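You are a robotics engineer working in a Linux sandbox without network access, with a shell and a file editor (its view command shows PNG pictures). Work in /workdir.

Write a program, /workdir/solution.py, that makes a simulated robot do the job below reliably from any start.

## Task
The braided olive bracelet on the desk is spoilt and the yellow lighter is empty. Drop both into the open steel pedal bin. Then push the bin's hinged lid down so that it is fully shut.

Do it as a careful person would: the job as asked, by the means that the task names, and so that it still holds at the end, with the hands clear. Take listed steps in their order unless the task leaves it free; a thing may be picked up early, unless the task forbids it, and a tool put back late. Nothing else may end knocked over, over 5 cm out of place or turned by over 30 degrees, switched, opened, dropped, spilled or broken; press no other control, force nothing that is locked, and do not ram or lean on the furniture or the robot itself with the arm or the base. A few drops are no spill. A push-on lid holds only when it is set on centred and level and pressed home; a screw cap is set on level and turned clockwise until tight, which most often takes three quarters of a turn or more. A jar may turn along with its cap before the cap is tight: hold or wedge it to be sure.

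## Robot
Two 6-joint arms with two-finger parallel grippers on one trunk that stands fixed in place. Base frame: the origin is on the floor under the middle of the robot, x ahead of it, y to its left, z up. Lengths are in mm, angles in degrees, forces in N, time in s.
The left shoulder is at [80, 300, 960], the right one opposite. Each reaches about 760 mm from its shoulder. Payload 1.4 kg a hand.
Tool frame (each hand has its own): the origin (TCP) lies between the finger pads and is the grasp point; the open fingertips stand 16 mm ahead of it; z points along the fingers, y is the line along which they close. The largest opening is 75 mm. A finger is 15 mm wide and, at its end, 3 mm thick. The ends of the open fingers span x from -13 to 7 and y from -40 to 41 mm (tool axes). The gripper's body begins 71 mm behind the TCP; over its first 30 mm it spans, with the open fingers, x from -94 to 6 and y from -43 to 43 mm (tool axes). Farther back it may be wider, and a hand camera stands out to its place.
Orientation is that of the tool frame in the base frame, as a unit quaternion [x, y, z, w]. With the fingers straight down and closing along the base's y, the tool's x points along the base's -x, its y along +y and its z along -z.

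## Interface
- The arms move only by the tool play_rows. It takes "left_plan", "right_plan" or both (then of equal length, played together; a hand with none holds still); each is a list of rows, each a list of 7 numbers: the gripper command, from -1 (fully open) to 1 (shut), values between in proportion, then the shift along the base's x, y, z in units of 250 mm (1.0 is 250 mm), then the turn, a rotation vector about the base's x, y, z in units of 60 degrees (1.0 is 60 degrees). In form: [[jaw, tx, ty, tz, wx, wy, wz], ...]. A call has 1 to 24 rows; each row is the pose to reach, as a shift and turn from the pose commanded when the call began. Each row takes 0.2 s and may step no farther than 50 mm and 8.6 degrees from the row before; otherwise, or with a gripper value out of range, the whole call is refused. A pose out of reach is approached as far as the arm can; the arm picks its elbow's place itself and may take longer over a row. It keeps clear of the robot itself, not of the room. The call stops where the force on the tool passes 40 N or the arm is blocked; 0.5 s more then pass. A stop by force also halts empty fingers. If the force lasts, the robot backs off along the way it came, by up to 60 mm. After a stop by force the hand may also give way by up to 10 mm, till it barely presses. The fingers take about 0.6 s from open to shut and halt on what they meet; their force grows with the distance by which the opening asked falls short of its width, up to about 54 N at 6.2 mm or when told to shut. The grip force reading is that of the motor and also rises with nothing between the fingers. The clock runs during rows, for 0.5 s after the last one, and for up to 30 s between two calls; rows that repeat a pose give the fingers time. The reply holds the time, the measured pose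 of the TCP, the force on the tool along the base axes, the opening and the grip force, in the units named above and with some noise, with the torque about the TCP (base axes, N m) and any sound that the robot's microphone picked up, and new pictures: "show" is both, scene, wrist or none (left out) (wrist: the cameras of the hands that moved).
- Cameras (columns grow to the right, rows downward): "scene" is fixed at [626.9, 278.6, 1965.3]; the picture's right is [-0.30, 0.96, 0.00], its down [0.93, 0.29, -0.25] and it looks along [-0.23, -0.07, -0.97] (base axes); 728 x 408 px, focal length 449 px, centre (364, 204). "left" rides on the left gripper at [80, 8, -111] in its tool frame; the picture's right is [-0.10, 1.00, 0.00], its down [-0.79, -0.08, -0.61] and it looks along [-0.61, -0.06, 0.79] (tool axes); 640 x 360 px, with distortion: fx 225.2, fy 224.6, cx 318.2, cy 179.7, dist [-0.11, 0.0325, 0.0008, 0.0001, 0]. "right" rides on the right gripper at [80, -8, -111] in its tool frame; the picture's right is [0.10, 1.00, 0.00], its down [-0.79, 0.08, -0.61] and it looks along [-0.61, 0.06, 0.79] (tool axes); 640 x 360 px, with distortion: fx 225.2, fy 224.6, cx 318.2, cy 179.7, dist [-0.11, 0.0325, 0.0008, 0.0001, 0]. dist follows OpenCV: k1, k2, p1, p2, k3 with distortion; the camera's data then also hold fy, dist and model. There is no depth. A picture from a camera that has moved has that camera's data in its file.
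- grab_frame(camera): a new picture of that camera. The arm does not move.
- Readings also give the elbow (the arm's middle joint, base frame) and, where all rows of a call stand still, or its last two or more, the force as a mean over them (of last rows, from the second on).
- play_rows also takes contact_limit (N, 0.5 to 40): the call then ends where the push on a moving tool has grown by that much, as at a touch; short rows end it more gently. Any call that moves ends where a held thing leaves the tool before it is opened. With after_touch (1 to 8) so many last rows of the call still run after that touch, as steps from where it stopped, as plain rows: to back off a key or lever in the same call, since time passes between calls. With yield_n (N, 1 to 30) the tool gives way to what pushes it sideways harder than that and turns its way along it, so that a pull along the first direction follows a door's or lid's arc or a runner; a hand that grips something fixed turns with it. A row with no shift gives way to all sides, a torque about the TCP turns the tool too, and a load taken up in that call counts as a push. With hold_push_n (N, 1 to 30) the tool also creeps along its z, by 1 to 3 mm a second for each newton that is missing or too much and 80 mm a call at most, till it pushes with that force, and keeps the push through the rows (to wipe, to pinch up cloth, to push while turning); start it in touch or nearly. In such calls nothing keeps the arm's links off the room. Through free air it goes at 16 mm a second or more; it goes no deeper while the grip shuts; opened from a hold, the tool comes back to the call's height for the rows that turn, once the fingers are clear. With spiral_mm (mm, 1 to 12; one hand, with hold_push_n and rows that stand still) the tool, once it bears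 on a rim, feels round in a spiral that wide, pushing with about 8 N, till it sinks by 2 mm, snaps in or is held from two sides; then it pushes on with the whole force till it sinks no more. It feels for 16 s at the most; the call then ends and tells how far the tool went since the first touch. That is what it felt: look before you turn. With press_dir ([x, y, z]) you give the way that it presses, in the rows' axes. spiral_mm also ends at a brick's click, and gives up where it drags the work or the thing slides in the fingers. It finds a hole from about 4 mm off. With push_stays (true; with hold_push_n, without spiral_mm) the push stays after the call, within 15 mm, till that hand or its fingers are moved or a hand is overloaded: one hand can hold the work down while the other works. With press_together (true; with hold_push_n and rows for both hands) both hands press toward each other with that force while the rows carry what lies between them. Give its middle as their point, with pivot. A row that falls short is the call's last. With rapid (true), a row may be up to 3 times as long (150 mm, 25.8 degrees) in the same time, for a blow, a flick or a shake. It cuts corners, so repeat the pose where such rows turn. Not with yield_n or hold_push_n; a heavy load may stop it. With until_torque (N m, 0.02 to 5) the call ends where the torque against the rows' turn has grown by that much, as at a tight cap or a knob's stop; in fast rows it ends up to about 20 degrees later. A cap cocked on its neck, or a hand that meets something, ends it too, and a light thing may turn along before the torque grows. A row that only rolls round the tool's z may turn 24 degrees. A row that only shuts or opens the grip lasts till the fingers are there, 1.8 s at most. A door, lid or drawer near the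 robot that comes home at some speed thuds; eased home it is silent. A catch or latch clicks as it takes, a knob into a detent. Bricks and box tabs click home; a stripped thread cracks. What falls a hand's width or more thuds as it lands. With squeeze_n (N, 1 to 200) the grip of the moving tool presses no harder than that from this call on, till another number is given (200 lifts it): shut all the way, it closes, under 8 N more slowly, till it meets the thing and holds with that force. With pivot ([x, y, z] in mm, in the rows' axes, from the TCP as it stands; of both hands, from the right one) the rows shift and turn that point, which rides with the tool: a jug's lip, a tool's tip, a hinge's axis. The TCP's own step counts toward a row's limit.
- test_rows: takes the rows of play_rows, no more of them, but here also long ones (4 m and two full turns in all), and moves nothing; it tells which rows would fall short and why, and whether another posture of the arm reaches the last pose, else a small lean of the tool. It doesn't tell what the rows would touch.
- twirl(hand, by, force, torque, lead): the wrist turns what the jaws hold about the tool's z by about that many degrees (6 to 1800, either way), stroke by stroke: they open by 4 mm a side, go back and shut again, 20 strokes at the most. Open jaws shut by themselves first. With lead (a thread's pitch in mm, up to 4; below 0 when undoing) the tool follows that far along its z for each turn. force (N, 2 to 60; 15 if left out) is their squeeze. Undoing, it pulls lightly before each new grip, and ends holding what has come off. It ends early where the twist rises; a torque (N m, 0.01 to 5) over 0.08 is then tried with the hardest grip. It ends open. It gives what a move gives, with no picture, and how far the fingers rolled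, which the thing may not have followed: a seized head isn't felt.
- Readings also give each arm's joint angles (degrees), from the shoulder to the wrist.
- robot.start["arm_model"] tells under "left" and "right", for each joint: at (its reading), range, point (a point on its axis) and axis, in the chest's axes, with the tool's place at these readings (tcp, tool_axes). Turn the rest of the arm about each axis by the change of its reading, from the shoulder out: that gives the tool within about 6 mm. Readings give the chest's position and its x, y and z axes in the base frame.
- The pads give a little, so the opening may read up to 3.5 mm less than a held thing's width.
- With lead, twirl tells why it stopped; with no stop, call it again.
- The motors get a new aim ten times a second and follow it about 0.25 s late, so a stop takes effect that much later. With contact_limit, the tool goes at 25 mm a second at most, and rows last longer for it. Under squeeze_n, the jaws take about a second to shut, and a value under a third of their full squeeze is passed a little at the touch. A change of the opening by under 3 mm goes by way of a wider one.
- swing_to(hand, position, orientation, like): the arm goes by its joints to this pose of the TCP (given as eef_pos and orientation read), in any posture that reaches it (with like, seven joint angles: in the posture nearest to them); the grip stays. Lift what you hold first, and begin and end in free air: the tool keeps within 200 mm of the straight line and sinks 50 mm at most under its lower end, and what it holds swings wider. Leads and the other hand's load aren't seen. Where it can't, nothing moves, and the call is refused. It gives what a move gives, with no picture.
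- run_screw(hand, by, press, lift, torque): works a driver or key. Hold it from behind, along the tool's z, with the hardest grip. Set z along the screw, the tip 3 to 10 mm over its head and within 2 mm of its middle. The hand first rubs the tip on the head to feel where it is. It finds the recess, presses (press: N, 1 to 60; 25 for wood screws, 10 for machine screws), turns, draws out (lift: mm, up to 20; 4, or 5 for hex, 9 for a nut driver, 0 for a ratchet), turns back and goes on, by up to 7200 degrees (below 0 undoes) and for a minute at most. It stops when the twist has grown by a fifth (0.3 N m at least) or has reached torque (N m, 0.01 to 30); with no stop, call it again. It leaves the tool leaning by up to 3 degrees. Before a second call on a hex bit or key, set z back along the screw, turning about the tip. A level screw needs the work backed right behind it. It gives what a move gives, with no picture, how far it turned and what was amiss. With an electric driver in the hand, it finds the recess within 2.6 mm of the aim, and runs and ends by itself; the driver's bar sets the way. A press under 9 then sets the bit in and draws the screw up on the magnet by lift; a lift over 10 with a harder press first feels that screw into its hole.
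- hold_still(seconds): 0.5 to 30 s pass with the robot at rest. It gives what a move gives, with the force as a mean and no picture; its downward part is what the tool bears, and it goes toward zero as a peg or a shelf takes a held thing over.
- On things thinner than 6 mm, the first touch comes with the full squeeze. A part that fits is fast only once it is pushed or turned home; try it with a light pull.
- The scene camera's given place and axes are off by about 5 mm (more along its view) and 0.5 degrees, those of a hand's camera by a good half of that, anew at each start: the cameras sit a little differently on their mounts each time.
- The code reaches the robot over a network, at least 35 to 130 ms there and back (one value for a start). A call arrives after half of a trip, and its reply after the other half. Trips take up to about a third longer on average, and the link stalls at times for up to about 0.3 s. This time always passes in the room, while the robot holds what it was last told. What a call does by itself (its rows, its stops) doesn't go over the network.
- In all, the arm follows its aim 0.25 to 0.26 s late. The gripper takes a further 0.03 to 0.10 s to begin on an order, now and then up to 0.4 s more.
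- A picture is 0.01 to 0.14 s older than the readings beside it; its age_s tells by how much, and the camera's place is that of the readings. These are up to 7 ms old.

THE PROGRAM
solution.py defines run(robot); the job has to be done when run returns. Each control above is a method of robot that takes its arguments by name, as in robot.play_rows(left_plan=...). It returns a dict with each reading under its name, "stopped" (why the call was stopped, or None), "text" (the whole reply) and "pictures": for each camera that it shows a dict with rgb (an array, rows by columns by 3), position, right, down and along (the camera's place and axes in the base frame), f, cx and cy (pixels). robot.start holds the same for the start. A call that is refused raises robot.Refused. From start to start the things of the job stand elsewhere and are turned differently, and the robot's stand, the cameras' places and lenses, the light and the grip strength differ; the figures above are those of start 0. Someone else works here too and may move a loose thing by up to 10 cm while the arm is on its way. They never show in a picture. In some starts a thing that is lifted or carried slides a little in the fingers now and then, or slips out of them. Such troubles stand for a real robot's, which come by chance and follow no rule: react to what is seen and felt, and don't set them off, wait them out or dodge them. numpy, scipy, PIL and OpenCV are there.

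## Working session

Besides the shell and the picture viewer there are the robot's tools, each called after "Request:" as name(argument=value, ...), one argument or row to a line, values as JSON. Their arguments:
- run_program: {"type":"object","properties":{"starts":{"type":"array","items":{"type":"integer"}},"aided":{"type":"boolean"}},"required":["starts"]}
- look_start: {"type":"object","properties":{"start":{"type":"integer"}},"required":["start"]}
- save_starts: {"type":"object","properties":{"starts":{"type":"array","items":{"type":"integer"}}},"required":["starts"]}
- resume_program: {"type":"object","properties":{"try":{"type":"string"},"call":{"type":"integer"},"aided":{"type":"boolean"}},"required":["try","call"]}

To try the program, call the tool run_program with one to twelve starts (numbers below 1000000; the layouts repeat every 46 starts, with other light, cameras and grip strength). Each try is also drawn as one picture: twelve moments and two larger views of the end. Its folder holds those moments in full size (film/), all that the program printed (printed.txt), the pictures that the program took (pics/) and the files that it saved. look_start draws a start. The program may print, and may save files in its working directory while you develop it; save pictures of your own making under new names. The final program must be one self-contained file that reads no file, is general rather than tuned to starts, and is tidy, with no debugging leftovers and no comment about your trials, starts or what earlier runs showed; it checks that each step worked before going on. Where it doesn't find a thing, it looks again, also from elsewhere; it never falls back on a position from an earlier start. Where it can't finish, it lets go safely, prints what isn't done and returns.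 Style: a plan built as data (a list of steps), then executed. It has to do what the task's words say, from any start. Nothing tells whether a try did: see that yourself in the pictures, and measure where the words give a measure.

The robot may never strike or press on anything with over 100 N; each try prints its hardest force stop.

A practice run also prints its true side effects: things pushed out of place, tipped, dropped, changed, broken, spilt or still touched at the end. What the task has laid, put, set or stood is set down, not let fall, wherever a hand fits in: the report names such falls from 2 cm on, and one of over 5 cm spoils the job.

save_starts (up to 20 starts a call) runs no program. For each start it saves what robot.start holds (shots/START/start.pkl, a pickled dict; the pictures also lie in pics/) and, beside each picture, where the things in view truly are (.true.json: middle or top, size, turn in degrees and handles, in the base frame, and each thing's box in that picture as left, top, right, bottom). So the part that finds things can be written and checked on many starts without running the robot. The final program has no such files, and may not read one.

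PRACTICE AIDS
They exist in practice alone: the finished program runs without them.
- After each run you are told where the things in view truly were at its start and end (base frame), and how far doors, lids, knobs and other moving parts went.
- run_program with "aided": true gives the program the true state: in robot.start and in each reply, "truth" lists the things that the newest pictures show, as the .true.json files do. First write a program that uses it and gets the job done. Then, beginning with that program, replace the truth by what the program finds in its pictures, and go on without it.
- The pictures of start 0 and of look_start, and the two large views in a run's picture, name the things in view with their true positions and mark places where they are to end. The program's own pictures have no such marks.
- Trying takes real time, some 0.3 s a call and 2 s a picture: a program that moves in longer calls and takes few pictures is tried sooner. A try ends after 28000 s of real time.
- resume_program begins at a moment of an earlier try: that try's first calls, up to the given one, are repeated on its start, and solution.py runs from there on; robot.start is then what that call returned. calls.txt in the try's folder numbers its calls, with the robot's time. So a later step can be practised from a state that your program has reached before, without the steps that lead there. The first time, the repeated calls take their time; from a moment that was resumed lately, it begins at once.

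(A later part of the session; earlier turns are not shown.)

```bash
cd /workdir; sed -n 1,520p solution.py
```

```text
"""Drop the olive bracelet and the yellow lighter into the pedal bin, then shut its lid.

The bin and the things are found by matching their looks in the scene picture; a hand's camera then
guides the fingers onto each thing. PLAN, at the end, lists the steps, and each step checks its result.
Lengths are in mm, angles in degrees, places in the robot's base frame.
"""
from contextlib import suppress
from dataclasses import dataclass, replace
from typing import Callable

import cv2
import numpy as np
from scipy import fft, ndimage
from scipy.spatial.transform import Rotation

# Sizes of the desk, the bin with its lid, the spool and the bracelet.
DESK_Z = 750.0
RIM_Z, BOTTOM_Z = 825.0, 505.0
BIN_R, MOUTH_R = 125.0, 105.0
HINGE_Z = 829.0
LID_OPEN = 94.0
LID_THICK = 38.0
LID_PROFILE = ((0, 125), (10, 125), (21, 80), (27, 20))  # (height, radius) of its dome
TAB_MIDDLE, TAB_HALF = np.array([265.0, 0.0, 5.0]), np.array([20.0, 40.0, 8.0])
SPOOL_R, SPOOL_H = 45.0, 136.0
RING_AXES = np.array([55.0, 45.0])

# Sizes of the robot; the fingertips and the hand's camera in the tool frame.
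HANDS = ("left", "right")
FULL_GAP = 75.0
EMPTY_GAP = 2.0
TIP = 16.0
CAMERA = np.array([80.0, 0.0, -111.0])
CAMERA_AXES = np.array([[0.0, 1.0, 0.0], [-0.79, 0.0, -0.61], [-0.61, 0.0, 0.79]])
CHEST_MIDDLE, CHEST_HALF = np.array([42.0, 0.0, 870.0]), np.array([118.0, 420.0, 24.0])

# The square that is searched; it covers what the arms can reach.
WORK_MIDDLE, WORK_HALF = np.array([400.0, 100.0]), 750.0

UP = np.array([0.0, 0.0, 1.0])


class Trouble(Exception):
    """A step cannot go on as it was planned."""


class NotThere(Trouble):
    """A sighting has turned out wrong."""


# ---------------------------------------------------------------- geometry

def norm(v):
    return np.linalg.norm(v, axis=-1)


def dot(a, b):
    return (a * b).sum(-1)


def unit(v):
    return v / np.maximum(norm(v), 1e-9)[..., None]


def heading(azimuth):
    """The level unit vector of an azimuth."""
    a = np.radians(azimuth)
    return np.stack([np.cos(a), np.sin(a), np.zeros_like(a)], -1)


def bearing(v):
    """The azimuth of a vector."""
    return np.degrees(np.arctan2(v[..., 1], v[..., 0]))


def wrap(angle, period=360.0):
    return (angle + period / 2) % period - period / 2


def ramp(value, low, high):
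    """From 0 at low to 1 at high."""
    return np.clip((value - low) / (high - low), 0, 1)


def at_height(xy, z):
    return np.array([xy[0], xy[1], z], float)


def circle(radius, count=12):
    return radius * heading(np.linspace(0, 360, count, endpoint=False))


def grid(*axes):
    """All combinations of the given values, as one flat array for each axis."""
    return [a.ravel().astype(float) for a in np.meshgrid(*axes, indexing="ij")]


def tool_frame(azimuth, lean, cant=0.0):
    """Fingers down, leant towards the azimuth and canted sideways; the camera is behind."""
    angles = np.stack(np.broadcast_arrays(azimuth, cant, 180.0 - np.asarray(lean)), -1)
    return Rotation.from_euler("ZXY", angles, degrees=True).as_matrix()


def turn_between(frame_a, frame_b):
    """The rotation vector that takes the first frame to the second."""
    return Rotation.from_matrix(frame_b @ np.swapaxes(frame_a, -1, -2)).as_rotvec(degrees=True)


def box_corners(low, high):
    return np.stack(grid(*zip(low, high)), -1)


def box_distance(outside):
    """Signed distance to a box or cylinder from the distances beyond its faces."""
    return norm(np.maximum(outside, 0)) + np.minimum(outside.max(-1), 0)


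# ---------------------------------------------------------------- the arm

def hand_balls(gap):
    """Balls (x, y, z, radius) in the tool frame that enclose the hand; fingertips first."""
    balls = []
    for x, y, z, radius in ((-3, 2, 9, 7), (-6, 5, -8, 11), (-12, 10, -28, 16), (-18, 14, -55, 22)):
        balls += [(x, side * (gap / 2 + y), z, radius) for side in (-1, 1)]
    balls += [(x, y, -88, 22) for x in (-78, -44, -10) for y in (-28, 0, 28)]
    balls += [(-44, 0, -125, 36), (-44, 0, -166, 42)]
    balls += [(20, 0, -128, 14), (50, 0, -128, 14), (90, 0, -122, 24)]
    return np.array(balls, float)


class Arm:
    """Kinematics of one arm. Its joints here: swing, shoulder, elbow, pitch, yaw, roll."""

    def __init__(self, start, hand):
        model = start["arm_model"][hand]
        chest = np.array(start["chest position"])
        point, axis = np.array(model["point"]) + chest, np.array(model["axis"])
        wrist = point[5] + axis[5] * dot(point[4] - point[5], axis[5])
        forearm = point[4] - point[3]
        self.base = at_height(point[0], point[1, 2])
        self.shoulder_offset = norm(point[1] - self.base)
        self.upper, self.fore = norm(point[3] - point[1]), norm(forearm)
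        self.wrist_length = norm(wrist - point[4])
        self.tcp = np.array(model["tool_axes"]) @ (np.array(model["tcp"]) + chest - wrist)
        bend = model["at"][1] + model["at"][3] - np.degrees(np.arctan2(norm(forearm[:2]), forearm[2]))
        ranges = np.array(model["range"])[[0, 1, 3, 4, 5, 6]]
        ranges += np.array([0, 0, -bend, bend, -90, 0])[:, None]
        self.low, self.high = ranges[:, 0] + 4, ranges[:, 1] - 4
        self.low[0], self.high[0] = -135, 135
        self.low[2] = 16  # the elbow stays bent
        self.low[4], self.high[4] = -70, 70

    def forward(self, joints):
        """TCP, tool frame and (shoulder, elbow, pitch joint, wrist, yaw axis) for joint angles."""
        swing, shoulder, elbow, pitch, yaw, roll = np.radians(np.moveaxis(joints, -1, 0))[..., None]
        out = np.concatenate([np.cos(swing), np.sin(swing), 0 * swing], -1)
        side = np.cross(UP, out)

        def link(angle):
            return np.sin(angle) * out + np.cos(angle) * UP

        along = link(shoulder + elbow + pitch)
        inward = np.cross(side, along)
        z = np.cos(yaw) * along + np.sin(yaw) * side
        x = np.cos(roll) * inward + np.sin(roll) * np.cross(z, inward)
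        frame = np.stack([x, np.cross(z, x), z], -1)
        at_shoulder = self.base + self.shoulder_offset * out
        at_elbow = at_shoulder + self.upper * link(shoulder)
        at_pitch = at_elbow + self.fore * link(shoulder + elbow)
        at_wrist = at_pitch + self.wrist_length * along
        return at_wrist + frame @ self.tcp, frame, (at_shoulder, at_elbow, at_pitch, at_wrist, -inward)

    def inverse(self, place, frame):
        """Joint angles for tool poses; the elbow comes out straight where they are too far."""
        wrist = place - frame @ self.tcp - self.base
        swing = bearing(wrist)
        out = heading(swing)
        side = np.cross(UP, out)
        x, z = frame[..., 0], frame[..., 2]
        along = unit(z - dot(z, side)[..., None] * side)
        inward = np.cross(side, along)
        span = wrist - self.wrist_length * along - self.shoulder_offset * out
        cosine = (dot(span, span) - self.upper ** 2 - self.fore ** 2) / (2 * self.upper * self.fore)
        elbow = np.arccos(np.clip(cosine, -1, 1))
        shoulder = np.arctan2(dot(span, out), span[..., 2]) - np.arctan2(
            self.fore * np.sin(elbow), self.upper + self.fore * np.cos(elbow))
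        pitch = np.arctan2(dot(along, out), along[..., 2]) - shoulder - elbow
        yaw = np.arcsin(np.clip(dot(z, side), -1, 1))
        roll = np.arctan2(dot(x, np.cross(z, inward)), dot(x, inward))
        joints = np.degrees(np.stack([np.radians(swing), shoulder, elbow, pitch, yaw, roll], -1))
        joints[..., 3] = wrap(joints[..., 3])
        return joints

    def slack(self, joints):
        """Degrees left to the nearest joint limit; below zero the pose is out of reach."""
        return np.minimum(joints - self.low, self.high - joints).min(-1)

    def within_reach(self, place, frame):
        """The place, drawn back towards the base as far as is needed for the elbow to stay bent."""
        places = place - np.arange(0, 80, 2.0)[:, None] * heading(bearing(place - self.base))
        return places[np.argmax(self.inverse(places, frame[None].repeat(len(places), 0))[:, 2] >= self.low[2])]

    def body(self, joints, balls):
        """Centres and radii of balls round the hand (given in its frame) and the links."""
        place, frame, (shoulder, elbow, pitch, wrist, outward) = self.forward(joints)
        hand = place[..., None, :] + balls[:, :3] @ np.swapaxes(frame, -1, -2)
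        links = [(wrist + 62 * outward, 42), ((wrist + pitch) / 2 + 40 * outward, 40), (pitch, 48), (elbow, 62)]
        links += [(elbow + part * (pitch - elbow), 44) for part in (0.2, 0.4, 0.6, 0.8)]
        links += [(shoulder + part * (elbow - shoulder), 42) for part in (0.35, 0.55, 0.75)]
        centres = np.concatenate([hand, np.stack([c for c, _ in links], -2)], -2)
        return centres, np.concatenate([balls[:, 3], [r for _, r in links]])


# ---------------------------------------------------------------- seeing

class View:
    """A picture as layers of colour measures, with what the robot hides of it left out."""

    def __init__(self, picture, hiders):
        self.picture = picture
        red, green, blue = np.moveaxis(picture["rgb"].astype(np.float32), -1, 0)
        total = red + green + blue + 30
        self.layers = np.dstack([total / 3, (2 * green - red - blue) / total,
                                 (red - blue) / total, (red - green) / total])
        self.free = np.ones(red.shape, np.float32)
        for points in hiders:
            self.hide(points)

    def hide(self, points, invert=False):
        """Leave out what lies within the outline of the points, or else all the rest."""
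        pixels = self.project(points)
        pixels = pixels[np.abs(pixels).max(-1) < 5000]
        mask = np.zeros_like(self.free) if invert else self.free
        if len(pixels) > 2:
            cv2.fillConvexPoly(mask, cv2.convexHull(pixels.round().astype(np.int32)), float(invert))
        if invert:
            self.free *= mask

    def project(self, points):
        """The pixels of points in space; far off the picture for those beside or behind the camera."""
        cam = self.picture
        rays = points - cam["position"]
        depth = rays @ cam["along"]
        ahead = depth > 0.2 * norm(rays)
        depth = np.where(ahead, depth, 1e9)
        x, y = rays @ cam["right"] / depth, rays @ cam["down"] / depth
        k1, k2, p1, p2, k3 = cam.get("dist", np.zeros(5))
        r2 = x * x + y * y
        gain = 1 + r2 * (k1 + r2 * (k2 + r2 * k3))
        u = cam["cx"] + cam["f"] * (x * gain + 2 * p1 * x * y + p2 * (r2 + 2 * x * x))
        v = cam["cy"] + cam.get("fy", cam["f"]) * (y * gain + p1 * (r2 + 2 * y * y) + 2 * p2 * x * y)
        return np.where(ahead[..., None], np.stack([u, v], -1).clip(-9e3, 9e3), -9e3).astype(np.float32)

    def sample(self, points):
        """The layers at a table of points in space, and how far each is in view (0 to 1)."""
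        pixels = self.project(points)
        return (cv2.remap(self.layers, pixels, None, cv2.INTER_LINEAR, borderMode=cv2.BORDER_REPLICATE),
                cv2.remap(self.free, pixels, None, cv2.INTER_LINEAR))

    def shows(self, point, radius):
        """Whether most of a level disc round the point is in view, and not from too flat an angle."""
        steep = unit(self.picture["position"] - point)[2] > 0.6
        return steep and self.sample(point + circle(radius)[None])[1].mean() > 0.8

    def clutter(self, points, radius):
        """The share of a disc round each point on the desk that is not bare desk."""
        disc = np.vstack([circle(radius, 8), circle(radius / 2, 4)])
        layers, free = self.sample(points[:, None] + disc)
        if not (free > 0.9).any():
            return np.zeros(len(points))
        light, yellow, warm, _ = np.moveaxis(layers - np.median(layers[free > 0.9], axis=0), -1, 0)
        other = (light < -0.55 * layers[..., 0]) | (yellow > 0.07) | (warm < -0.8 * layers[..., 2])
        return (other * free + 0.1 * (1 - free)).mean(1)


class Patch:
    """Mean colour measures of one part of a pattern, for every place of the pattern."""

    def __init__(self, spectrum, size, count, mask):
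        kernel = fft.rfft2(mask.astype(np.float32) / np.float32(mask.sum()), size)
        sums = fft.irfft2(spectrum * kernel.conj(), size)[:, :count, :count]
        self.seen = sums[-1]
        light, self.yellow, self.warm, self.red = sums[:-1] / np.maximum(self.seen, 0.02)
        self.light = np.maximum(light, 1)


@dataclass(frozen=True)
class Pattern:
    """How a thing looks from above: its parts in a level plane and how to rate their colours.

    It looks the same again after a turn by its period (0 if it is round).
    """
    z: float
    radius: float
    period: float
    parts: Callable
    rate: Callable
    enough: float


@dataclass
class Sighting:
    place: np.ndarray
    yaw: float
    score: float


def lighter_parts(u, v):
    outside = np.maximum(np.abs(u) - 40, np.abs(v) - 12)
    around = (outside > 4) & (outside < 15)
    label = (np.abs(v) < 7.5) & (u > -12) & (u < 32)
    return ((outside < 0) & (u > -25) & ~label, label, (outside < 0) & (u < -26),
            around & (v > 0), around & (v < 0))


def rate_lighter(body, label, head, side_a, side_b):
    """A yellow bar with a dark head, on wood."""
    desk_light = np.maximum(side_a.light, side_b.light)
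    yellower = body.yellow - np.maximum(side_a.yellow, side_b.yellow)
    less_red = np.maximum(side_a.red, side_b.red) - (body.red + label.red) / 2
    darker = 1 - head.light / np.minimum(body.light, desk_light)
    return (np.maximum(yellower, 0) / 0.1 * (0.3 + ramp(darker, 0, 0.8)) * ramp(darker, 0.1, 0.3)
            * ramp(less_red, -0.02, 0.01) * ramp(body.red, -0.08, -0.03) * ramp(body.warm, 0.06, 0.12)
            * ramp(np.minimum(body.light, label.light) / desk_light, 0.5, 0.75)
            * ramp(np.maximum(side_a.warm, side_b.warm), 0.02, 0.06)
            * ramp(body.seen, 0.25, 0.45) * ramp(head.seen, 0.05, 0.15)
            * ramp(np.minimum(side_a.seen, side_b.seen), 0.1, 0.2))


def bracelet_parts(u, v):
    scale = np.hypot(u / RING_AXES[0], v / RING_AXES[1]) + 1e-6
    outside = np.hypot(u, v) * (1 - 1 / scale)
    band = np.abs(outside) < 5
    quarters = [band & (a * u >= 0) & (b * v >= 0) for a in (-1, 1) for b in (-1, 1)]
    return ((outside < -14) & (scale > 0.2), (outside > 14) & (outside < 26), *quarters)


def rate_bracelet(inside, outside, *quarters):
    """A ring that is dark all round, with wood inside and outside it."""
    seen = np.array([q.seen for q in quarters])
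    dark = np.array([1 - q.light / np.minimum(inside.light, 1.15 * outside.light) for q in quarters])
    mean = (dark * seen).sum(0) / np.maximum(seen.sum(0), 0.1)
    weakest = np.where(seen > 0.25, dark, 1).min(0)
    olive = sum(q.yellow * q.seen for q in quarters) / np.maximum(seen.sum(0), 0.1)
    return (np.maximum(mean + weakest, 0) * ramp(weakest, 0.05, 0.25) * ramp(olive - inside.yellow, -0.04, -0.01)
            * ramp(inside.warm, 0.03, 0.08) * ramp(outside.warm, 0.02, 0.06)
            * ramp(seen.mean(0), 0.35, 0.55) * ramp(inside.seen, 0.2, 0.35))


def rate_bracelet_in_bin(inside, outside, *quarters):
    """An olive ring on a dark ground."""
    seen = np.array([q.seen for q in quarters])
    olive = np.array([q.yellow - np.maximum(inside.yellow, outside.yellow) for q in quarters])
    return (np.maximum(np.minimum(olive, 0.05) * seen, -0.01).sum(0) / 0.1
            * ramp(-inside.light, -110, -80) * ramp(inside.seen, 0.1, 0.3))


def blob_parts(u, v):
    r = np.hypot(u, v)
    return r < 10, (r > 45) & (r < 60)


def rate_lighter_in_bin(blob, around):
    """A yellow spot on a dark ground."""
    return (ramp(blob.warm - around.warm, 0.05, 0.25) * ramp(blob.yellow - around.yellow, 0.0, 0.04)
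            * ramp(-around.light, -110, -80) * ramp(blob.seen, 0.5, 0.8))


def spool_parts(u, v):
    r = np.hypot(u, v)
    return r < 7, (r > 13) & (r < 28), (r > 33) & (r < SPOOL_R - 2), (r > SPOOL_R + 2) & (r < SPOOL_R + 12)


def rate_spool(hole, middle, edge, around):
    """An even grey disc with a dark hole, over wood."""
    return (np.sqrt(ramp(around.warm - edge.warm, 0.06, 0.45)) * ramp(1 - hole.light / middle.light, 0.15, 0.8)
            * ramp(-np.maximum(middle.warm, edge.warm), -0.08, -0.02) * ramp(around.red, 0.0, 0.02)
            * ramp(np.minimum(middle.light / edge.light, edge.light / middle.light), 0.7, 0.9)
            * ramp(hole.seen, 0.4, 0.7) * ramp(edge.seen, 0.35, 0.55))


def bin_parts(u, v):
    r, sector = np.hypot(u, v), np.floor(np.arctan2(v, u) / np.pi * 3 + 3) % 6
    rim, liner = np.abs(r - (BIN_R - 4)) < 3.5, (r > BIN_R - 24) & (r < BIN_R - 11)
    return (r < BIN_R - 20, *[part & (sector == k) for k in range(6) for part in (rim, liner)])


def rate_bin(inside, *sectors):
    """A rim that is bright all round a dark mouth."""
    rims, liners = sectors[::2], sectors[1::2]
    seen = np.array([np.minimum(rim.seen, liner.seen) for rim, liner in zip(rims, liners)])
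    bright = np.array([1 - liner.light / rim.light for rim, liner in zip(rims, liners)])
    mean = (bright * seen).sum(0) / np.maximum(seen.sum(0), 0.1)
    weakest = np.where(seen > 0.3, bright, 1).min(0)
    return np.maximum(mean + weakest, 0) * ramp(seen.mean(0), 0.25, 0.45) * ramp(-inside.light, -130, -90)


LIGHTER = Pattern(DESK_Z + 7, 62, 360, lighter_parts, rate_lighter, 0.25)
BRACELET = Pattern(DESK_Z + 12, 88, 180, bracelet_parts, rate_bracelet, 0.45)
LIGHTER_IN_BIN = Pattern(BOTTOM_Z + 7, 60, 0, blob_parts, rate_lighter_in_bin, 0.3)
BRACELET_IN_BIN = Pattern(BOTTOM_Z + 10, 88, 180, bracelet_parts, rate_bracelet_in_bin, 0.4)
SPOOL = Pattern(DESK_Z + SPOOL_H, 60, 0, spool_parts, rate_spool, 0.25)
OPEN_BIN = Pattern(RIM_Z, 128, 0, bin_parts, rate_bin, 0.4)


def level_table(centre, z, cell, count):
    """A square table of level points, count cells to each side of the centre."""
    steps = np.arange(-count, count + 1) * cell
    x, y = np.meshgrid(centre[0] + steps, centre[1] + steps, indexing="ij")
    return np.dstack([x, y, np.full_like(x, z)])


def best_match(view, pattern, centre, half, cell, yaws, allowed=None):
    """The best place and yaw of the pattern within half of the centre, on a grid of cells."""
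    border, reach = int(np.ceil(pattern.radius / cell)), int(half / cell)
    points = level_table(centre, pattern.z, cell, reach + border)
    places = points[border:-border, border:-border]
    weight = allowed(places) if allowed else 1
    layers, free = view.sample(points)
    size = [fft.next_fast_len(len(points), real=True)] * 2
    spectrum = fft.rfft2(np.stack([*np.moveaxis(layers, -1, 0) * free, free]), size)
    span = np.arange(-border, border + 1) * cell
    dx, dy = np.meshgrid(span, span, indexing="ij")
    best = Sighting(at_height(centre, pattern.z), 0.0, 0.0)
    for yaw in yaws:
        c, s, _ = heading(yaw)
        masks = pattern.parts(c * dx + s * dy, c * dy - s * dx)
        score = weight * pattern.rate(*[Patch(spectrum, size, len(places), mask) for mask in masks])
        top = np.unravel_index(score.argmax(), score.shape)
        if score[top] > best.score:
            best = Sighting(places[top], float(yaw), float(score[top]))
    return best


def search(view, pattern, centre, half, yaw=None, allowed=None, rises=(0,)):
    """Coarse, then fine match of a pattern, about a known yaw if given; None where it isn't shown.

    Of several rises over the pattern's own height, the one is taken at which its size fits best.
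    """
    coarse_yaws = np.arange(0, pattern.period, 20.0) if yaw is None else yaw + np.arange(-80, 81, 20.0)
    coarse_yaws, nudges = (coarse_yaws, np.arange(-15, 16, 3.0)) if pattern.period else ([0.0], np.zeros(1))
    matches = []
    for rise in rises:
        risen = replace(pattern, z=pattern.z + rise)
        coarse = best_match(view, risen, centre, half, 4.0, coarse_yaws, allowed)
        matches.append(best_match(view, risen, coarse.place, 7, 1.0, coarse.yaw + nudges, allowed))
    best = max(matches, key=lambda match: match.score)
    return best if best.score >= pattern.enough else None


class Desk:
    """How far the desk extends: round the wood in a scene picture, and maybe on where that is hidden."""
    CELL, COUNT = 10.0, 110

    def __init__(self, scene):
        layers, free = scene.sample(level_table(WORK_MIDDLE, DESK_Z, self.CELL, self.COUNT))
        light, _, warm, red = np.moveaxis(layers, -1, 0)
        bright = (light > 70) & (free > 0.5)
        grey, orange = np.percentile(warm[bright], [10, 97])
        wood = bright & (warm > grey + 0.35 * (orange - grey)) & (red > 0)
        labels, _ = ndimage.label(ndimage.binary_opening(wood, iterations=2))
        sizes = np.bincount(labels.ravel())
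        cells = np.argwhere((labels > 0) & (sizes[labels] >= 0.1 * sizes[1:].max(initial=0)))
        if not len(cells):
            raise Trouble("the desk is not to be seen")
        top = cv2.fillConvexPoly(np.zeros_like(free), cv2.convexHull(np.int32(cells[:, ::-1])), 1.0)
        self.off_top = self.CELL * ndimage.distance_transform_edt(1 - top)
        self.possible = self.off_top < np.where(free > 0.5, 45, 350)

    def cells(self, points):
        index = np.round((points[..., :2] - WORK_MIDDLE) / self.CELL).astype(int) + self.COUNT
        return tuple(np.moveaxis(index.clip(0, 2 * self.COUNT), -1, 0))

    def may_bear(self, points):
        return self.possible[self.cells(points)]


def lid_frame(centre, hinge_azimuth, opening):
    """The hinge's middle, the way from it across the lid, and the lid's outward normal."""
    back = heading(hinge_azimuth)
    a = np.radians(opening)
    return (at_height(centre, HINGE_Z) + BIN_R * back,
            np.sin(a) * UP - np.cos(a) * back, np.cos(a) * UP + np.sin(a) * back)


def lid_top(radius):
    """How far the lid's outside stands off its underside, at a distance from its middle."""
    return LID_THICK - 15 * ramp(radius, 0, BIN_R) ** 2


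def lid_shell(centre, hinge_azimuth):
    """Points all over the open lid."""
    hinge, across, outward = lid_frame(centre, hinge_azimuth, LID_OPEN)
    a = np.radians(np.arange(0, 360, 5.0))[:, None]
    spokes = np.cos(a) * across + np.sin(a) * np.cross(across, outward)
    return np.vstack([hinge + BIN_R * across + height * outward + radius * spokes for height, radius in LID_PROFILE])


def lid_outline(view, centre, hinge_azimuth):
    """Evenly spaced pixels round the open lid's silhouette, with their normals."""
    hull = cv2.convexHull(view.project(lid_shell(centre, hinge_azimuth)))[:, 0]
    hull = np.vstack([hull, hull[:1]])
    run = np.concatenate([[0], np.cumsum(norm(np.diff(hull, axis=0)))])
    marks = np.linspace(0, run[-1], 100, endpoint=False)
    pixels = np.stack([np.interp(marks, run, hull[:, k]) for k in (0, 1)], -1)
    return pixels, unit(np.roll(pixels, 1, 0) - np.roll(pixels, -1, 0))[:, ::-1] * [1, -1]


def rate_hinges(view, centre, hinge_azimuths):
    """For each hinge azimuth, how much of an edge the picture has round the open lid."""
    pixels, normals = np.float32([lid_outline(view, centre, a) for a in hinge_azimuths]).swapaxes(0, 1)
    light = cv2.GaussianBlur(np.log(view.layers[..., 0]), (0, 0), 0.8)
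    slope = np.dstack([cv2.Sobel(light, -1, 1, 0), cv2.Sobel(light, -1, 0, 1)]) / 8
    edge = 0
    for shift in (-1.5, 0, 1.5):
        g = cv2.remap(slope, pixels + shift * normals, None, cv2.INTER_LINEAR)
        edge = np.maximum(edge, dot(unit(g), normals) ** 8 * dot(g, g) / (dot(g, g) + 0.05 ** 2))
    free = cv2.remap(view.free, np.ascontiguousarray(pixels), None, cv2.INTER_LINEAR)
    bend = norm(np.roll(normals, 1, 1) - np.roll(normals, -1, 1))
    weight = 0.5 + 0.5 * bend / bend.mean(1, keepdims=True)
```

```bash
cd /workdir; sed -n 520,1000p solution.py
```

```text
    weight = 0.5 + 0.5 * bend / bend.mean(1, keepdims=True)
    length = norm(np.roll(pixels, 1, 1) - pixels).sum(1)
    return ((edge * free + 0.4 * (1 - free)) * weight).mean(1) * (length / length.max()) ** 0.75


def hidden_by_hand(place, frame, gap):
    """Convex point sets that cover the fingers and the gripper's body for the hand's camera."""
    parts = [box_corners((-94, -47, -105), (9, 47, -68))]
    for side in (-1, 1):
        finger = np.vstack([box_corners((-13, -3, 15), (7, 6, 19)), box_corners((-45, -3, -72), (12, 34, -52))])
        parts.append((finger + [0, gap / 2, 0]) * [1, side, 1])
    return [place + part @ frame.T for part in parts]


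def hidden_by_balls(centres, radii):
    """Convex point sets that cover these balls."""
    directions = unit(np.stack(grid((-1, 0, 1), (-1, 0, 1), (-1, 0, 1)), -1))
    return [centre + (radius + 8) * directions for centre, radius in zip(centres, radii)]


# ---------------------------------------------------------------- keeping clear

FINGER_BALLS = 6
LEAST_ROOM, GOOD_ROOM = 18.0, 60.0
TOUCH_FORCE = 5.0


class World:
    """What the arms have to keep clear of, as far as it has been seen."""

    def __init__(self):
        self.bin = None
        self.hinge_azimuth = None
        self.lid_openings = (LID_OPEN,)
        self.spool = None
        self.desk = None

    def travel_floor(self):
        """The height over which a hand may travel: above the spool while its place is unknown."""
        return RIM_Z if self.spool is not None else DESK_Z + SPOOL_H

    def lid_distance(self, points, opening):
        hinge, across, outward = lid_frame(self.bin, self.hinge_azimuth, opening)
        local = (points - hinge) @ np.array([across, np.cross(across, outward), outward]).T
        radial, height = np.hypot(local[..., 0] - BIN_R, local[..., 1]), local[..., 2]
        beyond = np.stack([radial - BIN_R - 2, np.maximum(-height, height - lid_top(radial))], -1)
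        return np.minimum(box_distance(beyond), box_distance(np.abs(local - TAB_MIDDLE) - TAB_HALF))

    def bottom_in_sight(self, places, frames):
        """The share of the bin's bottom that a hand's camera sees from each of these tool poses."""
        bottom = at_height(self.bin, BOTTOM_Z) + np.vstack([circle(90, 10), circle(45, 5)])
        camera = (places + frames @ CAMERA)[:, None]
        rays = bottom - camera
        at_rim = camera + rays * (RIM_Z - camera[..., 2:]) / rays[..., 2:]
        right, down, depth = np.moveaxis(rays @ frames @ CAMERA_AXES.T, -1, 0)
        in_picture = (np.abs(right) < 1.3 * depth) & (down > -0.75 * depth) & (down < 0.3 * depth)
        off_fingers = (down < -0.15 * depth) | (np.abs(right) > 0.5 * depth)
        return (in_picture & off_fingers & (norm((at_rim - self.bin)[..., :2]) < MOUTH_R - 10)).mean(1)

    def distance(self, points, other_arm):
        """Distance from points to the robot's chest and other arm, the bin's body and the spool."""
        nearest = box_distance(np.abs(points - CHEST_MIDDLE) - CHEST_HALF)
        for centre, radius, top in ((self.bin, BIN_R, RIM_Z), (self.spool, SPOOL_R, DESK_Z + SPOOL_H)):
            if centre is not None:
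                beyond = np.stack([norm(points[..., :2] - centre[:2]) - radius, points[..., 2] - top], -1)
                nearest = np.minimum(nearest, box_distance(beyond))
        low, high = points.reshape(-1, 3).min(0), points.reshape(-1, 3).max(0)
        for centre, radius in zip(*other_arm):
            if norm(centre - np.clip(centre, low, high)) < radius + 2 * GOOD_ROOM:
                nearest = np.minimum(nearest, norm(points - centre) - radius)
        return nearest


def crowding(room):
    """A cost that grows as the free room round the arm shrinks."""
    return (np.maximum(GOOD_ROOM - room, 0) / 15) ** 2


def strain(arm, joints):
    """A cost that grows near the joints' limits and as the arm is stretched out."""
    return (np.maximum(15 - arm.slack(joints), 0) / 12) ** 2 + (np.maximum(45 - joints[..., 2], 0) / 14) ** 2


def through(corners, per_leg):
    """Evenly spaced points along the legs between corners (on the last axis but one)."""
    part = np.arange(per_leg)[:, None] / per_leg
    legs = corners[..., :-1, None, :] * (1 - part) + corners[..., 1:, None, :] * part
    legs = legs.reshape(*corners.shape[:-2], -1, corners.shape[-1])
    return np.concatenate([legs, corners[..., -1:, :]], -2)


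def plan_path(arm, start, goal, room_at):
    """A short path of joint angles with room to spare, by way of two corners; None if none is found."""
    room_ends = room_at(np.array([start, goal]))

    def rate(paths):
        place, _, (_, _, _, wrist, _) = arm.forward(paths)
        steps = norm(np.diff(place, axis=-2)) + 1.5 * norm(np.diff(paths, axis=-2))
        run = np.concatenate([0 * steps[..., :1], steps.cumsum(-1)], -1)
        room = room_at(paths)
        needed = np.minimum(LEAST_ROOM, np.minimum(room_ends[0] - 3 + 0.08 * run,
                                                   room_ends[1] - 3 + 0.08 * (run[..., -1:] - run)))
        folded = 130 - dot(wrist - arm.base, heading(paths[..., 0]))
        fault = np.maximum(np.maximum(needed - room, folded).max(-1), 0)
        tight = crowding(room)
        cost = run[..., -1] + (steps * (tight[..., 1:] + tight[..., :-1]) / 4).sum(-1)
        return cost + 300 * fault, fault

    def path_via(corners, per_leg):
        ends = np.broadcast_to(start, corners[..., :1, :].shape), np.broadcast_to(goal, corners[..., :1, :].shape)
        return through(np.concatenate([ends[0], corners, ends[1]], -2), per_leg)

    straight = start + (goal - start) * np.array([[1 / 3], [2 / 3]])
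    if room_at(path_via(straight, 20)).min() >= min(GOOD_ROOM - 15, room_ends.min() - 1):
        if rate(path_via(straight, 20))[1] == 0:
            return path_via(straight, 60)
    random = np.random.default_rng(0)
    for width in (15.0, 30.0, 50.0):
        middle, spread, best = straight, width, straight
        for _ in range(12):
            corners = np.clip(middle + spread * random.normal(size=(160, 2, 6)), arm.low, arm.high)
            corners[0] = best
            elite = corners[np.argsort(rate(path_via(corners, 10))[0])[:16]]
            middle, spread, best = elite.mean(0), 0.3 * spread + 0.7 * elite.std(0) + 0.3, elite[0]
        if rate(path_via(best, 40))[1] < 3:
            return path_via(best, 60)
    return None


# ---------------------------------------------------------------- moving

class Body:
    """The robot: its latest readings, its views and its moves."""

    def __init__(self, robot, world):
        self.robot, self.world = robot, world
        self.reading = robot.start
        self.arms = {hand: Arm(robot.start, hand) for hand in HANDS}
        self.opening = dict.fromkeys(HANDS, FULL_GAP)
        self.load = dict.fromkeys(HANDS)  # balls round what a hand holds, in its frame

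    def pose(self, hand):
        return (np.array(self.reading[f"{hand}_eef_pos"]),
                Rotation.from_quat(self.reading[f"{hand}_orientation"]).as_matrix())

    def joints(self, hand):
        return self.arms[hand].inverse(*self.pose(hand))

    def heard_thud(self):
        return "thud" in str(self.reading.get("heard"))

    def gap(self, hand):
        return self.reading[f"{hand}_finger_gap"]

    def balls(self, hand):
        return self.arms[hand].body(self.joints(hand), hand_balls(self.gap(hand)))

    def view(self, camera, picture=None):
        """A new (or the given) picture of the scene camera or of a hand's camera."""
        picture = picture or self.robot.grab_frame(camera=camera)["pictures"][camera]
        if camera in HANDS:
            return View(picture, hidden_by_hand(*self.pose(camera), self.gap(camera)))
        hiders = [part for hand in HANDS for part in hidden_by_balls(*self.balls(hand))]
        return View(picture, hiders + [CHEST_MIDDLE + box_corners(-CHEST_HALF, CHEST_HALF)])

    def room(self, hand, joints, floor, gap=None, lid_openings=None, touching=False):
        """Free room round the arm and its load; the fingers may be touching the floor or the lid."""
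        arm = self.arms[hand]
        balls = hand_balls(self.gap(hand) if gap is None else gap)
        if self.load[hand] is not None:
            balls = np.vstack([balls, self.load[hand]])
        centres, radii = arm.body(joints, balls)
        surfaces = centres[..., 2] - floor
        if self.world.bin is not None:
            for opening in lid_openings or self.world.lid_openings:
                surfaces = np.minimum(surfaces, self.world.lid_distance(centres, opening))
        if touching:
            surfaces[..., :FINGER_BALLS] = np.inf
        other = self.balls(HANDS[1 - HANDS.index(hand)])
        room = np.minimum(surfaces, self.world.distance(centres, other)) - radii
        on_hand = centres[..., :len(balls), :]
        for upper_arm in np.moveaxis(centres[..., -3:, :], -2, 0):
            own = norm(on_hand - upper_arm[..., None, :]) - balls[:, 3] - radii[-1]
            room[..., :len(balls)] = np.minimum(room[..., :len(balls)], own + 20)
        return room.min(-1)

    def play(self, hand, rows):
        """Play rows of (shift, turn) with the fingers at their opening; tells why the robot stopped, if it did."""
        jaw = 1 - 2 * self.opening[hand] / FULL_GAP
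        plan = [[float(v) for v in (jaw, *shift / 250, *turn / 60)] for shift, turn in rows]
        self.reading = self.robot.play_rows(**{f"{hand}_plan": plan})
        return self.reading["stopped"]

    def follow(self, hand, places, frames, step=35.0):
        """Move through closely spaced poses; tells why the robot stopped, if it did."""
        pace = np.maximum(norm(np.diff(places, axis=0)) / step, norm(turn_between(frames[:-1], frames[1:])) / 6)
        run = np.concatenate([[0], pace.cumsum()])
        marks = np.linspace(0, run[-1], int(np.ceil(run[-1])) + 1)[1:]
        ahead = list(np.searchsorted(run, marks - 1e-6)) or [len(places) - 1]
        while ahead:
            place, frame = self.pose(hand)
            rows, last = [], np.zeros((2, 3))
            while ahead and len(rows) < 20 and norm(last[1]) < 120:
                aim = np.array([places[ahead[0]] - place, turn_between(frame, frames[ahead[0]])])
                part = min(1.0, 1 / max(norm(aim[0] - last[0]) / 48, norm(aim[1] - last[1]) / 8.4, 1e-6))
                last = last + part * (aim - last)
                rows.append(last)
                if part == 1:
                    ahead.pop(0)
            stopped = self.play(hand, rows)
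            if stopped or (self.load[hand] is not None and self.gap(hand) < EMPTY_GAP):
                return stopped or "the load is gone"
        return None

    def move(self, hand, place, frame=None, step=25.0):
        """Move the tool in a straight line, by so many mm a row."""
        from_place, from_frame = self.pose(hand)
        turn = turn_between(from_frame, from_frame if frame is None else frame)
        part = np.linspace(0, 1, 200)[:, None]
        frames = Rotation.from_rotvec(part * turn, degrees=True).as_matrix() @ from_frame
        return self.follow(hand, from_place + part * (place - from_place), frames, step)

    def settle(self, hand, place, frame, within):
        """Move to a pose near by and make up for the joints' lag until the tool is there."""
        for _ in range(4):
            at_place, at_frame = self.pose(hand)
            off, turn = place - at_place, norm(turn_between(at_frame, frame))
            if norm(off[:2]) < within and abs(off[2]) < 9 and turn < max(3, within / 2):
                return None
            stopped = self.move(hand, place, frame)
            if stopped:
                return stopped
        return None

    def touch_down(self, hand, place, frame):
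        """Lower the tool step by step until it bears on something; gives its height over the place."""
        lowest = place[2] - 16
        for _ in range(10):
            height = self.pose(hand)[0][2]
            if self.reading[f"{hand}_contact_force"][2] > TOUCH_FORCE or height < lowest + 2:
                break
            self.move(hand, at_height(place, max(height - 12, lowest)), frame, step=6)
        return self.pose(hand)[0][2] - place[2]

    def travel(self, hand, goal, step=35.0):
        """Go to the given joint angles round everything in the way."""
        arm, floor = self.arms[hand], self.world.travel_floor()
        path = plan_path(arm, self.joints(hand), goal, lambda joints: self.room(hand, joints, floor))
        if path is None:
            raise Trouble(f"the {hand} arm has no free way")
        places, frames, _ = arm.forward(path)
        return self.follow(hand, places, frames, step) or self.settle(hand, places[-1], frames[-1], 12)

    def set_fingers(self, hand, gap):
        self.opening[hand] = gap
        self.play(hand, np.zeros((2, 2, 3)))

    def shake(self, hand):
        self.play(hand, [(rise * UP, 0 * UP) for rise in (20, 0, 20, 0, 0)])

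    def cheapest(self, hand, stages, cost, room_of):
        """Index and cost of the best candidate whose poses are in reach and free at all stages."""
        arm = self.arms[hand]
        joints = np.array([arm.inverse(places, frames) for places, frames in stages])
        smooth = np.abs(np.diff(joints, axis=0)).max((0, 2), initial=0) < 60
        usable = np.flatnonzero((arm.slack(joints).min(0) > 0) & smooth)
        if not len(usable):
            return None, np.inf
        joints = joints[:, usable]
        room = np.min([room_of(stage, at) for stage, at in enumerate(joints)], axis=0)
        total = cost[usable] + strain(arm, joints).max(0) + crowding(room)
        total[room < LEAST_ROOM / 2] = np.inf
        best = total.argmin()
        return (usable[best], total[best]) if np.isfinite(total[best]) else (None, np.inf)


# ---------------------------------------------------------------- the things to throw away

@dataclass(frozen=True)
class Thing:
    """A thing lying on the desk. Its outline and grips (x, y, azimuth, cost) are in its own level frame.

    The fingers may stand askew to it, and canted, by the given angles.
    """
    name: str
    on_desk: Pattern
    in_bin: Pattern
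    width: float
    height: float
    grips: np.ndarray
    outline: np.ndarray
    skews: np.ndarray
    cants: np.ndarray
    easy_cant: float

    @staticmethod
    def placed(points, sighting):
        """Points of the thing's own frame in the base frame."""
        along = heading(sighting.yaw)
        return sighting.place + points[:, :1] * along + points[:, 1:2] * np.cross(UP, along)

    def grips_at(self, sighting):
        """Where it can be pinched, and the azimuth in which it runs there."""
        return self.placed(self.grips, sighting), sighting.yaw + self.grips[:, 2]


def ring_points(count):
    """Places round the bracelet, each with the azimuth of the braid there and no cost."""
    a = np.linspace(0, 2 * np.pi, count, endpoint=False)
    tangent = np.stack([-np.sin(a), np.cos(a)], -1) * RING_AXES
    return np.column_stack([np.stack([np.cos(a), np.sin(a)], -1) * RING_AXES, bearing(tangent), 0 * a])


THE_BRACELET = Thing("olive bracelet", BRACELET, BRACELET_IN_BIN, width=11, height=25,
                     grips=ring_points(24), outline=ring_points(12),
                     skews=np.arange(-30, 31, 15), cants=np.arange(-15, 16, 5), easy_cant=10)
THE_LIGHTER = Thing("yellow lighter", LIGHTER, LIGHTER_IN_BIN, width=24, height=12,
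                    grips=np.array([[4, 0, 0, 0], [-14, 0, 0, 5], [22, 0, 0, 4]]),
                    outline=np.array([[-28, 0], [0, 0], [28, 0]]),
                    skews=np.arange(-45, 46, 5), cants=np.arange(-15, 16, 3), easy_cant=6)

PADS = np.array([0.0, 0.0, 10.0])  # where a flat thing sits between the fingers
RISES = (-16, -8, 0, 8, 16)  # how much nearer to the desk a hand's camera may be than it is read
OVER_MOUTH, AT_BIN = 65.0, 1.5 * BIN_R  # distances from the bin's middle
TIPPING, PRESSING = (LID_OPEN, 80, 65, 50, 35), (35, 20, 8, 0)  # the lid's openings in its two pushes


@dataclass
class Grasp:
    """A way to pinch a thing, with the TCP's places on the desk, just over the thing and high over it."""
    hand: str
    grip: int
    frame: np.ndarray
    gap: float
    skew: float
    down: np.ndarray
    near: np.ndarray
    hover: np.ndarray


# ---------------------------------------------------------------- the job

class Job:
    """The steps of the plan and what they are made of."""

    def __init__(self, robot):
        self.world = World()
        self.body = Body(robot, self.world)
        self.resting = set()  # the hands that are out of the way
        self.holding = None  # the grasp by which a thing is held
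        self.dropped = set()  # the names of the things in the bin
        self.refuted = []  # the places of wrong sightings
        self.missed = []  # the grasps tried since the last that held

    # -- looking

    def nearest_hand(self, point):
        return min(HANDS, key=lambda hand: norm(point - self.body.arms[hand].base))

    def look_from(self, offers):
        """Go to the best of the (places, frames, costs) offered for each hand; its camera's view, or None."""
        floor, options = self.world.travel_floor(), []
        for hand, (places, frames, cost) in offers.items():
            best, total = self.body.cheapest(hand, [(places, frames)], cost,
                                             lambda _, q, hand=hand: self.body.room(hand, q, floor))
            if best is not None:
                options.append((total, hand, self.body.arms[hand].inverse(places[best], frames[best])))
        for _, hand, joints in sorted(options):
            with suppress(Trouble):
                self.take_turn(hand)
                self.body.travel(hand, joints)
                return self.body.view(hand)
        return None

    def look_at(self, point):
        """Bring a hand's camera high over the point."""
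        hand = self.nearest_hand(point)
        aside, lean, slant, height = grid(range(-60, 61, 20), range(-10, 51, 10), (0, 12, 24, 36, 46),
                                          (1040, 1080, 1120, 1160, 1200))
        azimuth = bearing(point - self.body.arms[hand].base) + aside
        frames = tool_frame(azimuth, lean)
        back = (height - point[2]) * np.tan(np.radians(slant))
        camera = at_height(point, 0) + height[:, None] * UP - back[:, None] * heading(azimuth)
        off_middle = np.abs(slant - lean - 17)
        cost = (slant / 20) ** 2 + (aside / 60) ** 2 + ((1200 - height) / 70) ** 2 + (off_middle / 7) ** 4
        cost[off_middle > 12] = np.inf
        return self.look_from({hand: (camera - frames @ CAMERA, frames, cost)})

    def survey(self):
        """A new scene picture, in which a shift of the open bin or of the spool is noted."""
        scene = self.body.view("scene")
        self.note_bin(scene, self.world.bin, 120, moved=25)
        self.note_spool(scene, WORK_MIDDLE, WORK_HALF)
        return scene

    def views(self, spots):
        """The scene, then a hand's view of each spot not yet seen; with each, the square to search."""
        scene = self.survey()
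        yield scene, WORK_MIDDLE, WORK_HALF
        spots = sorted(spots, key=lambda spot: scene.shows(spot, 60))
        while spots:
            spot = spots.pop(0)
            view = self.look_at(spot)
            if view is not None:
                yield self.survey(), WORK_MIDDLE, WORK_HALF
                yield view, spot, 260
                spots = [other for other in spots if not view.shows(other, 45)]

    def search_desk(self, view, pattern, centre, half, rises=(0,)):
        """Search the desk, but not the bin beside it, the spool's foot or the places of wrong sightings."""
        world = self.world
        view.hide(np.vstack([at_height(world.bin, z) + circle(BIN_R, 24) for z in (DESK_Z, RIM_Z)]))
        view.hide(lid_shell(world.bin, world.hinge_azimuth))
        barred = [(place, 45) for place in (*self.refuted, world.spool) if place is not None]
        barred.append((world.bin, BIN_R + 20))

        def allowed(points):
            clear = [norm((points - place)[..., :2]) > radius for place, radius in barred]
            return np.all([world.desk.may_bear(points), *clear], axis=0)

        return search(view, pattern, centre, half, allowed=allowed, rises=rises)

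    def look_for(self, pattern, spots):
        """The first sighting on the desk, and the view that it is from."""
        for view, centre, half in self.views(spots):
            sighting = self.search_desk(view, pattern, centre, half)
            if sighting:
                return sighting, view
        return None, None

    def desk_spots(self, first):
        """Places in reach that may be on the desk; those near the first and surely on the desk in front."""
        desk = self.world.desk
        spots = level_table(WORK_MIDDLE, DESK_Z, 120, 6).reshape(-1, 3)
        reach = np.min([norm(spots[:, :2] - arm.base[:2]) for arm in self.body.arms.values()], axis=0)
        off_chest = box_distance((np.abs(spots - CHEST_MIDDLE) - CHEST_HALF)[:, :2])
        spots = spots[desk.may_bear(spots) & (spots[:, 0] > 0) & (off_chest > 60) & (reach < 720)]
        return spots[np.argsort(norm(spots[:, :2] - first[:2]) + 3 * desk.off_top[desk.cells(spots)])]

    def note_bin(self, view, centre, half, moved=0.0):
        """Take the open bin's place and hinge from the view, if it lies at least so far from the old one."""
        sighting = search(view, OPEN_BIN, centre, half)
        if sighting and norm(sighting.place[:2] - centre[:2]) >= moved:
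            azimuths = np.arange(0, 360, 2.0)
            self.world.bin = sighting.place
            self.world.hinge_azimuth = azimuths[rate_hinges(view, sighting.place, azimuths).argmax()]
        return sighting is not None

    def note_spool(self, view, centre, half):
        """Take the spool's place from the view; once it is known, only from near there."""
        if self.world.spool is not None:
            centre, half = self.world.spool, 120
        sighting = search(view, SPOOL, centre, half, allowed=self.world.desk.may_bear)
        if sighting:
            self.world.spool = sighting.place

    def find_spool(self, near):
        """Find the spool, which stands tall enough to be hit, if it is anywhere about the place."""
        outward = bearing(near - self.body.arms[self.nearest_hand(near)].base)
        views = self.views(at_height(near, SPOOL.z) + 120 * heading(outward + np.array([0, -60, 60, -120, 120, 180])))
        while self.world.spool is None and (found := next(views, None)):
            self.note_spool(*found)

    def poses_over_bin(self, hand, point, shorts, heights):
        """Tool poses that bring a point of the tool frame over the bin, and what each costs."""
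        aside, lean, roll, short, height = grid(range(-40, 41, 20), range(-10, 81, 10), range(-90, 91, 30),
                                                shorts, heights)
        toward = bearing(self.world.bin - self.body.arms[hand].base)
        frames = tool_frame(toward + aside, lean) @ Rotation.from_euler("z", roll[:, None], degrees=True).as_matrix()
        middle = self.world.bin - 12 * heading(self.world.hinge_azimuth)
        places = middle - short[:, None] * heading(toward) + height[:, None] * UP - frames @ point
        cost = ((lean / 40) ** 2 + (short / (0.4 * max(shorts))) ** 2 + ((height - min(heights)) / 60) ** 2
                + (norm(turn_between(self.body.pose(hand)[1], frames)) / 120) ** 2)
        return places, frames, cost

    def shows_in_bin(self, view, thing):
        view.hide(self.world.bin + circle(MOUTH_R, 24), invert=True)
        return search(view, thing.in_bin, self.world.bin, BIN_R) is not None

    def look_in_bin(self, thing):
        """Whether a hand's camera, brought over the bin, finds the thing on its bottom."""
```

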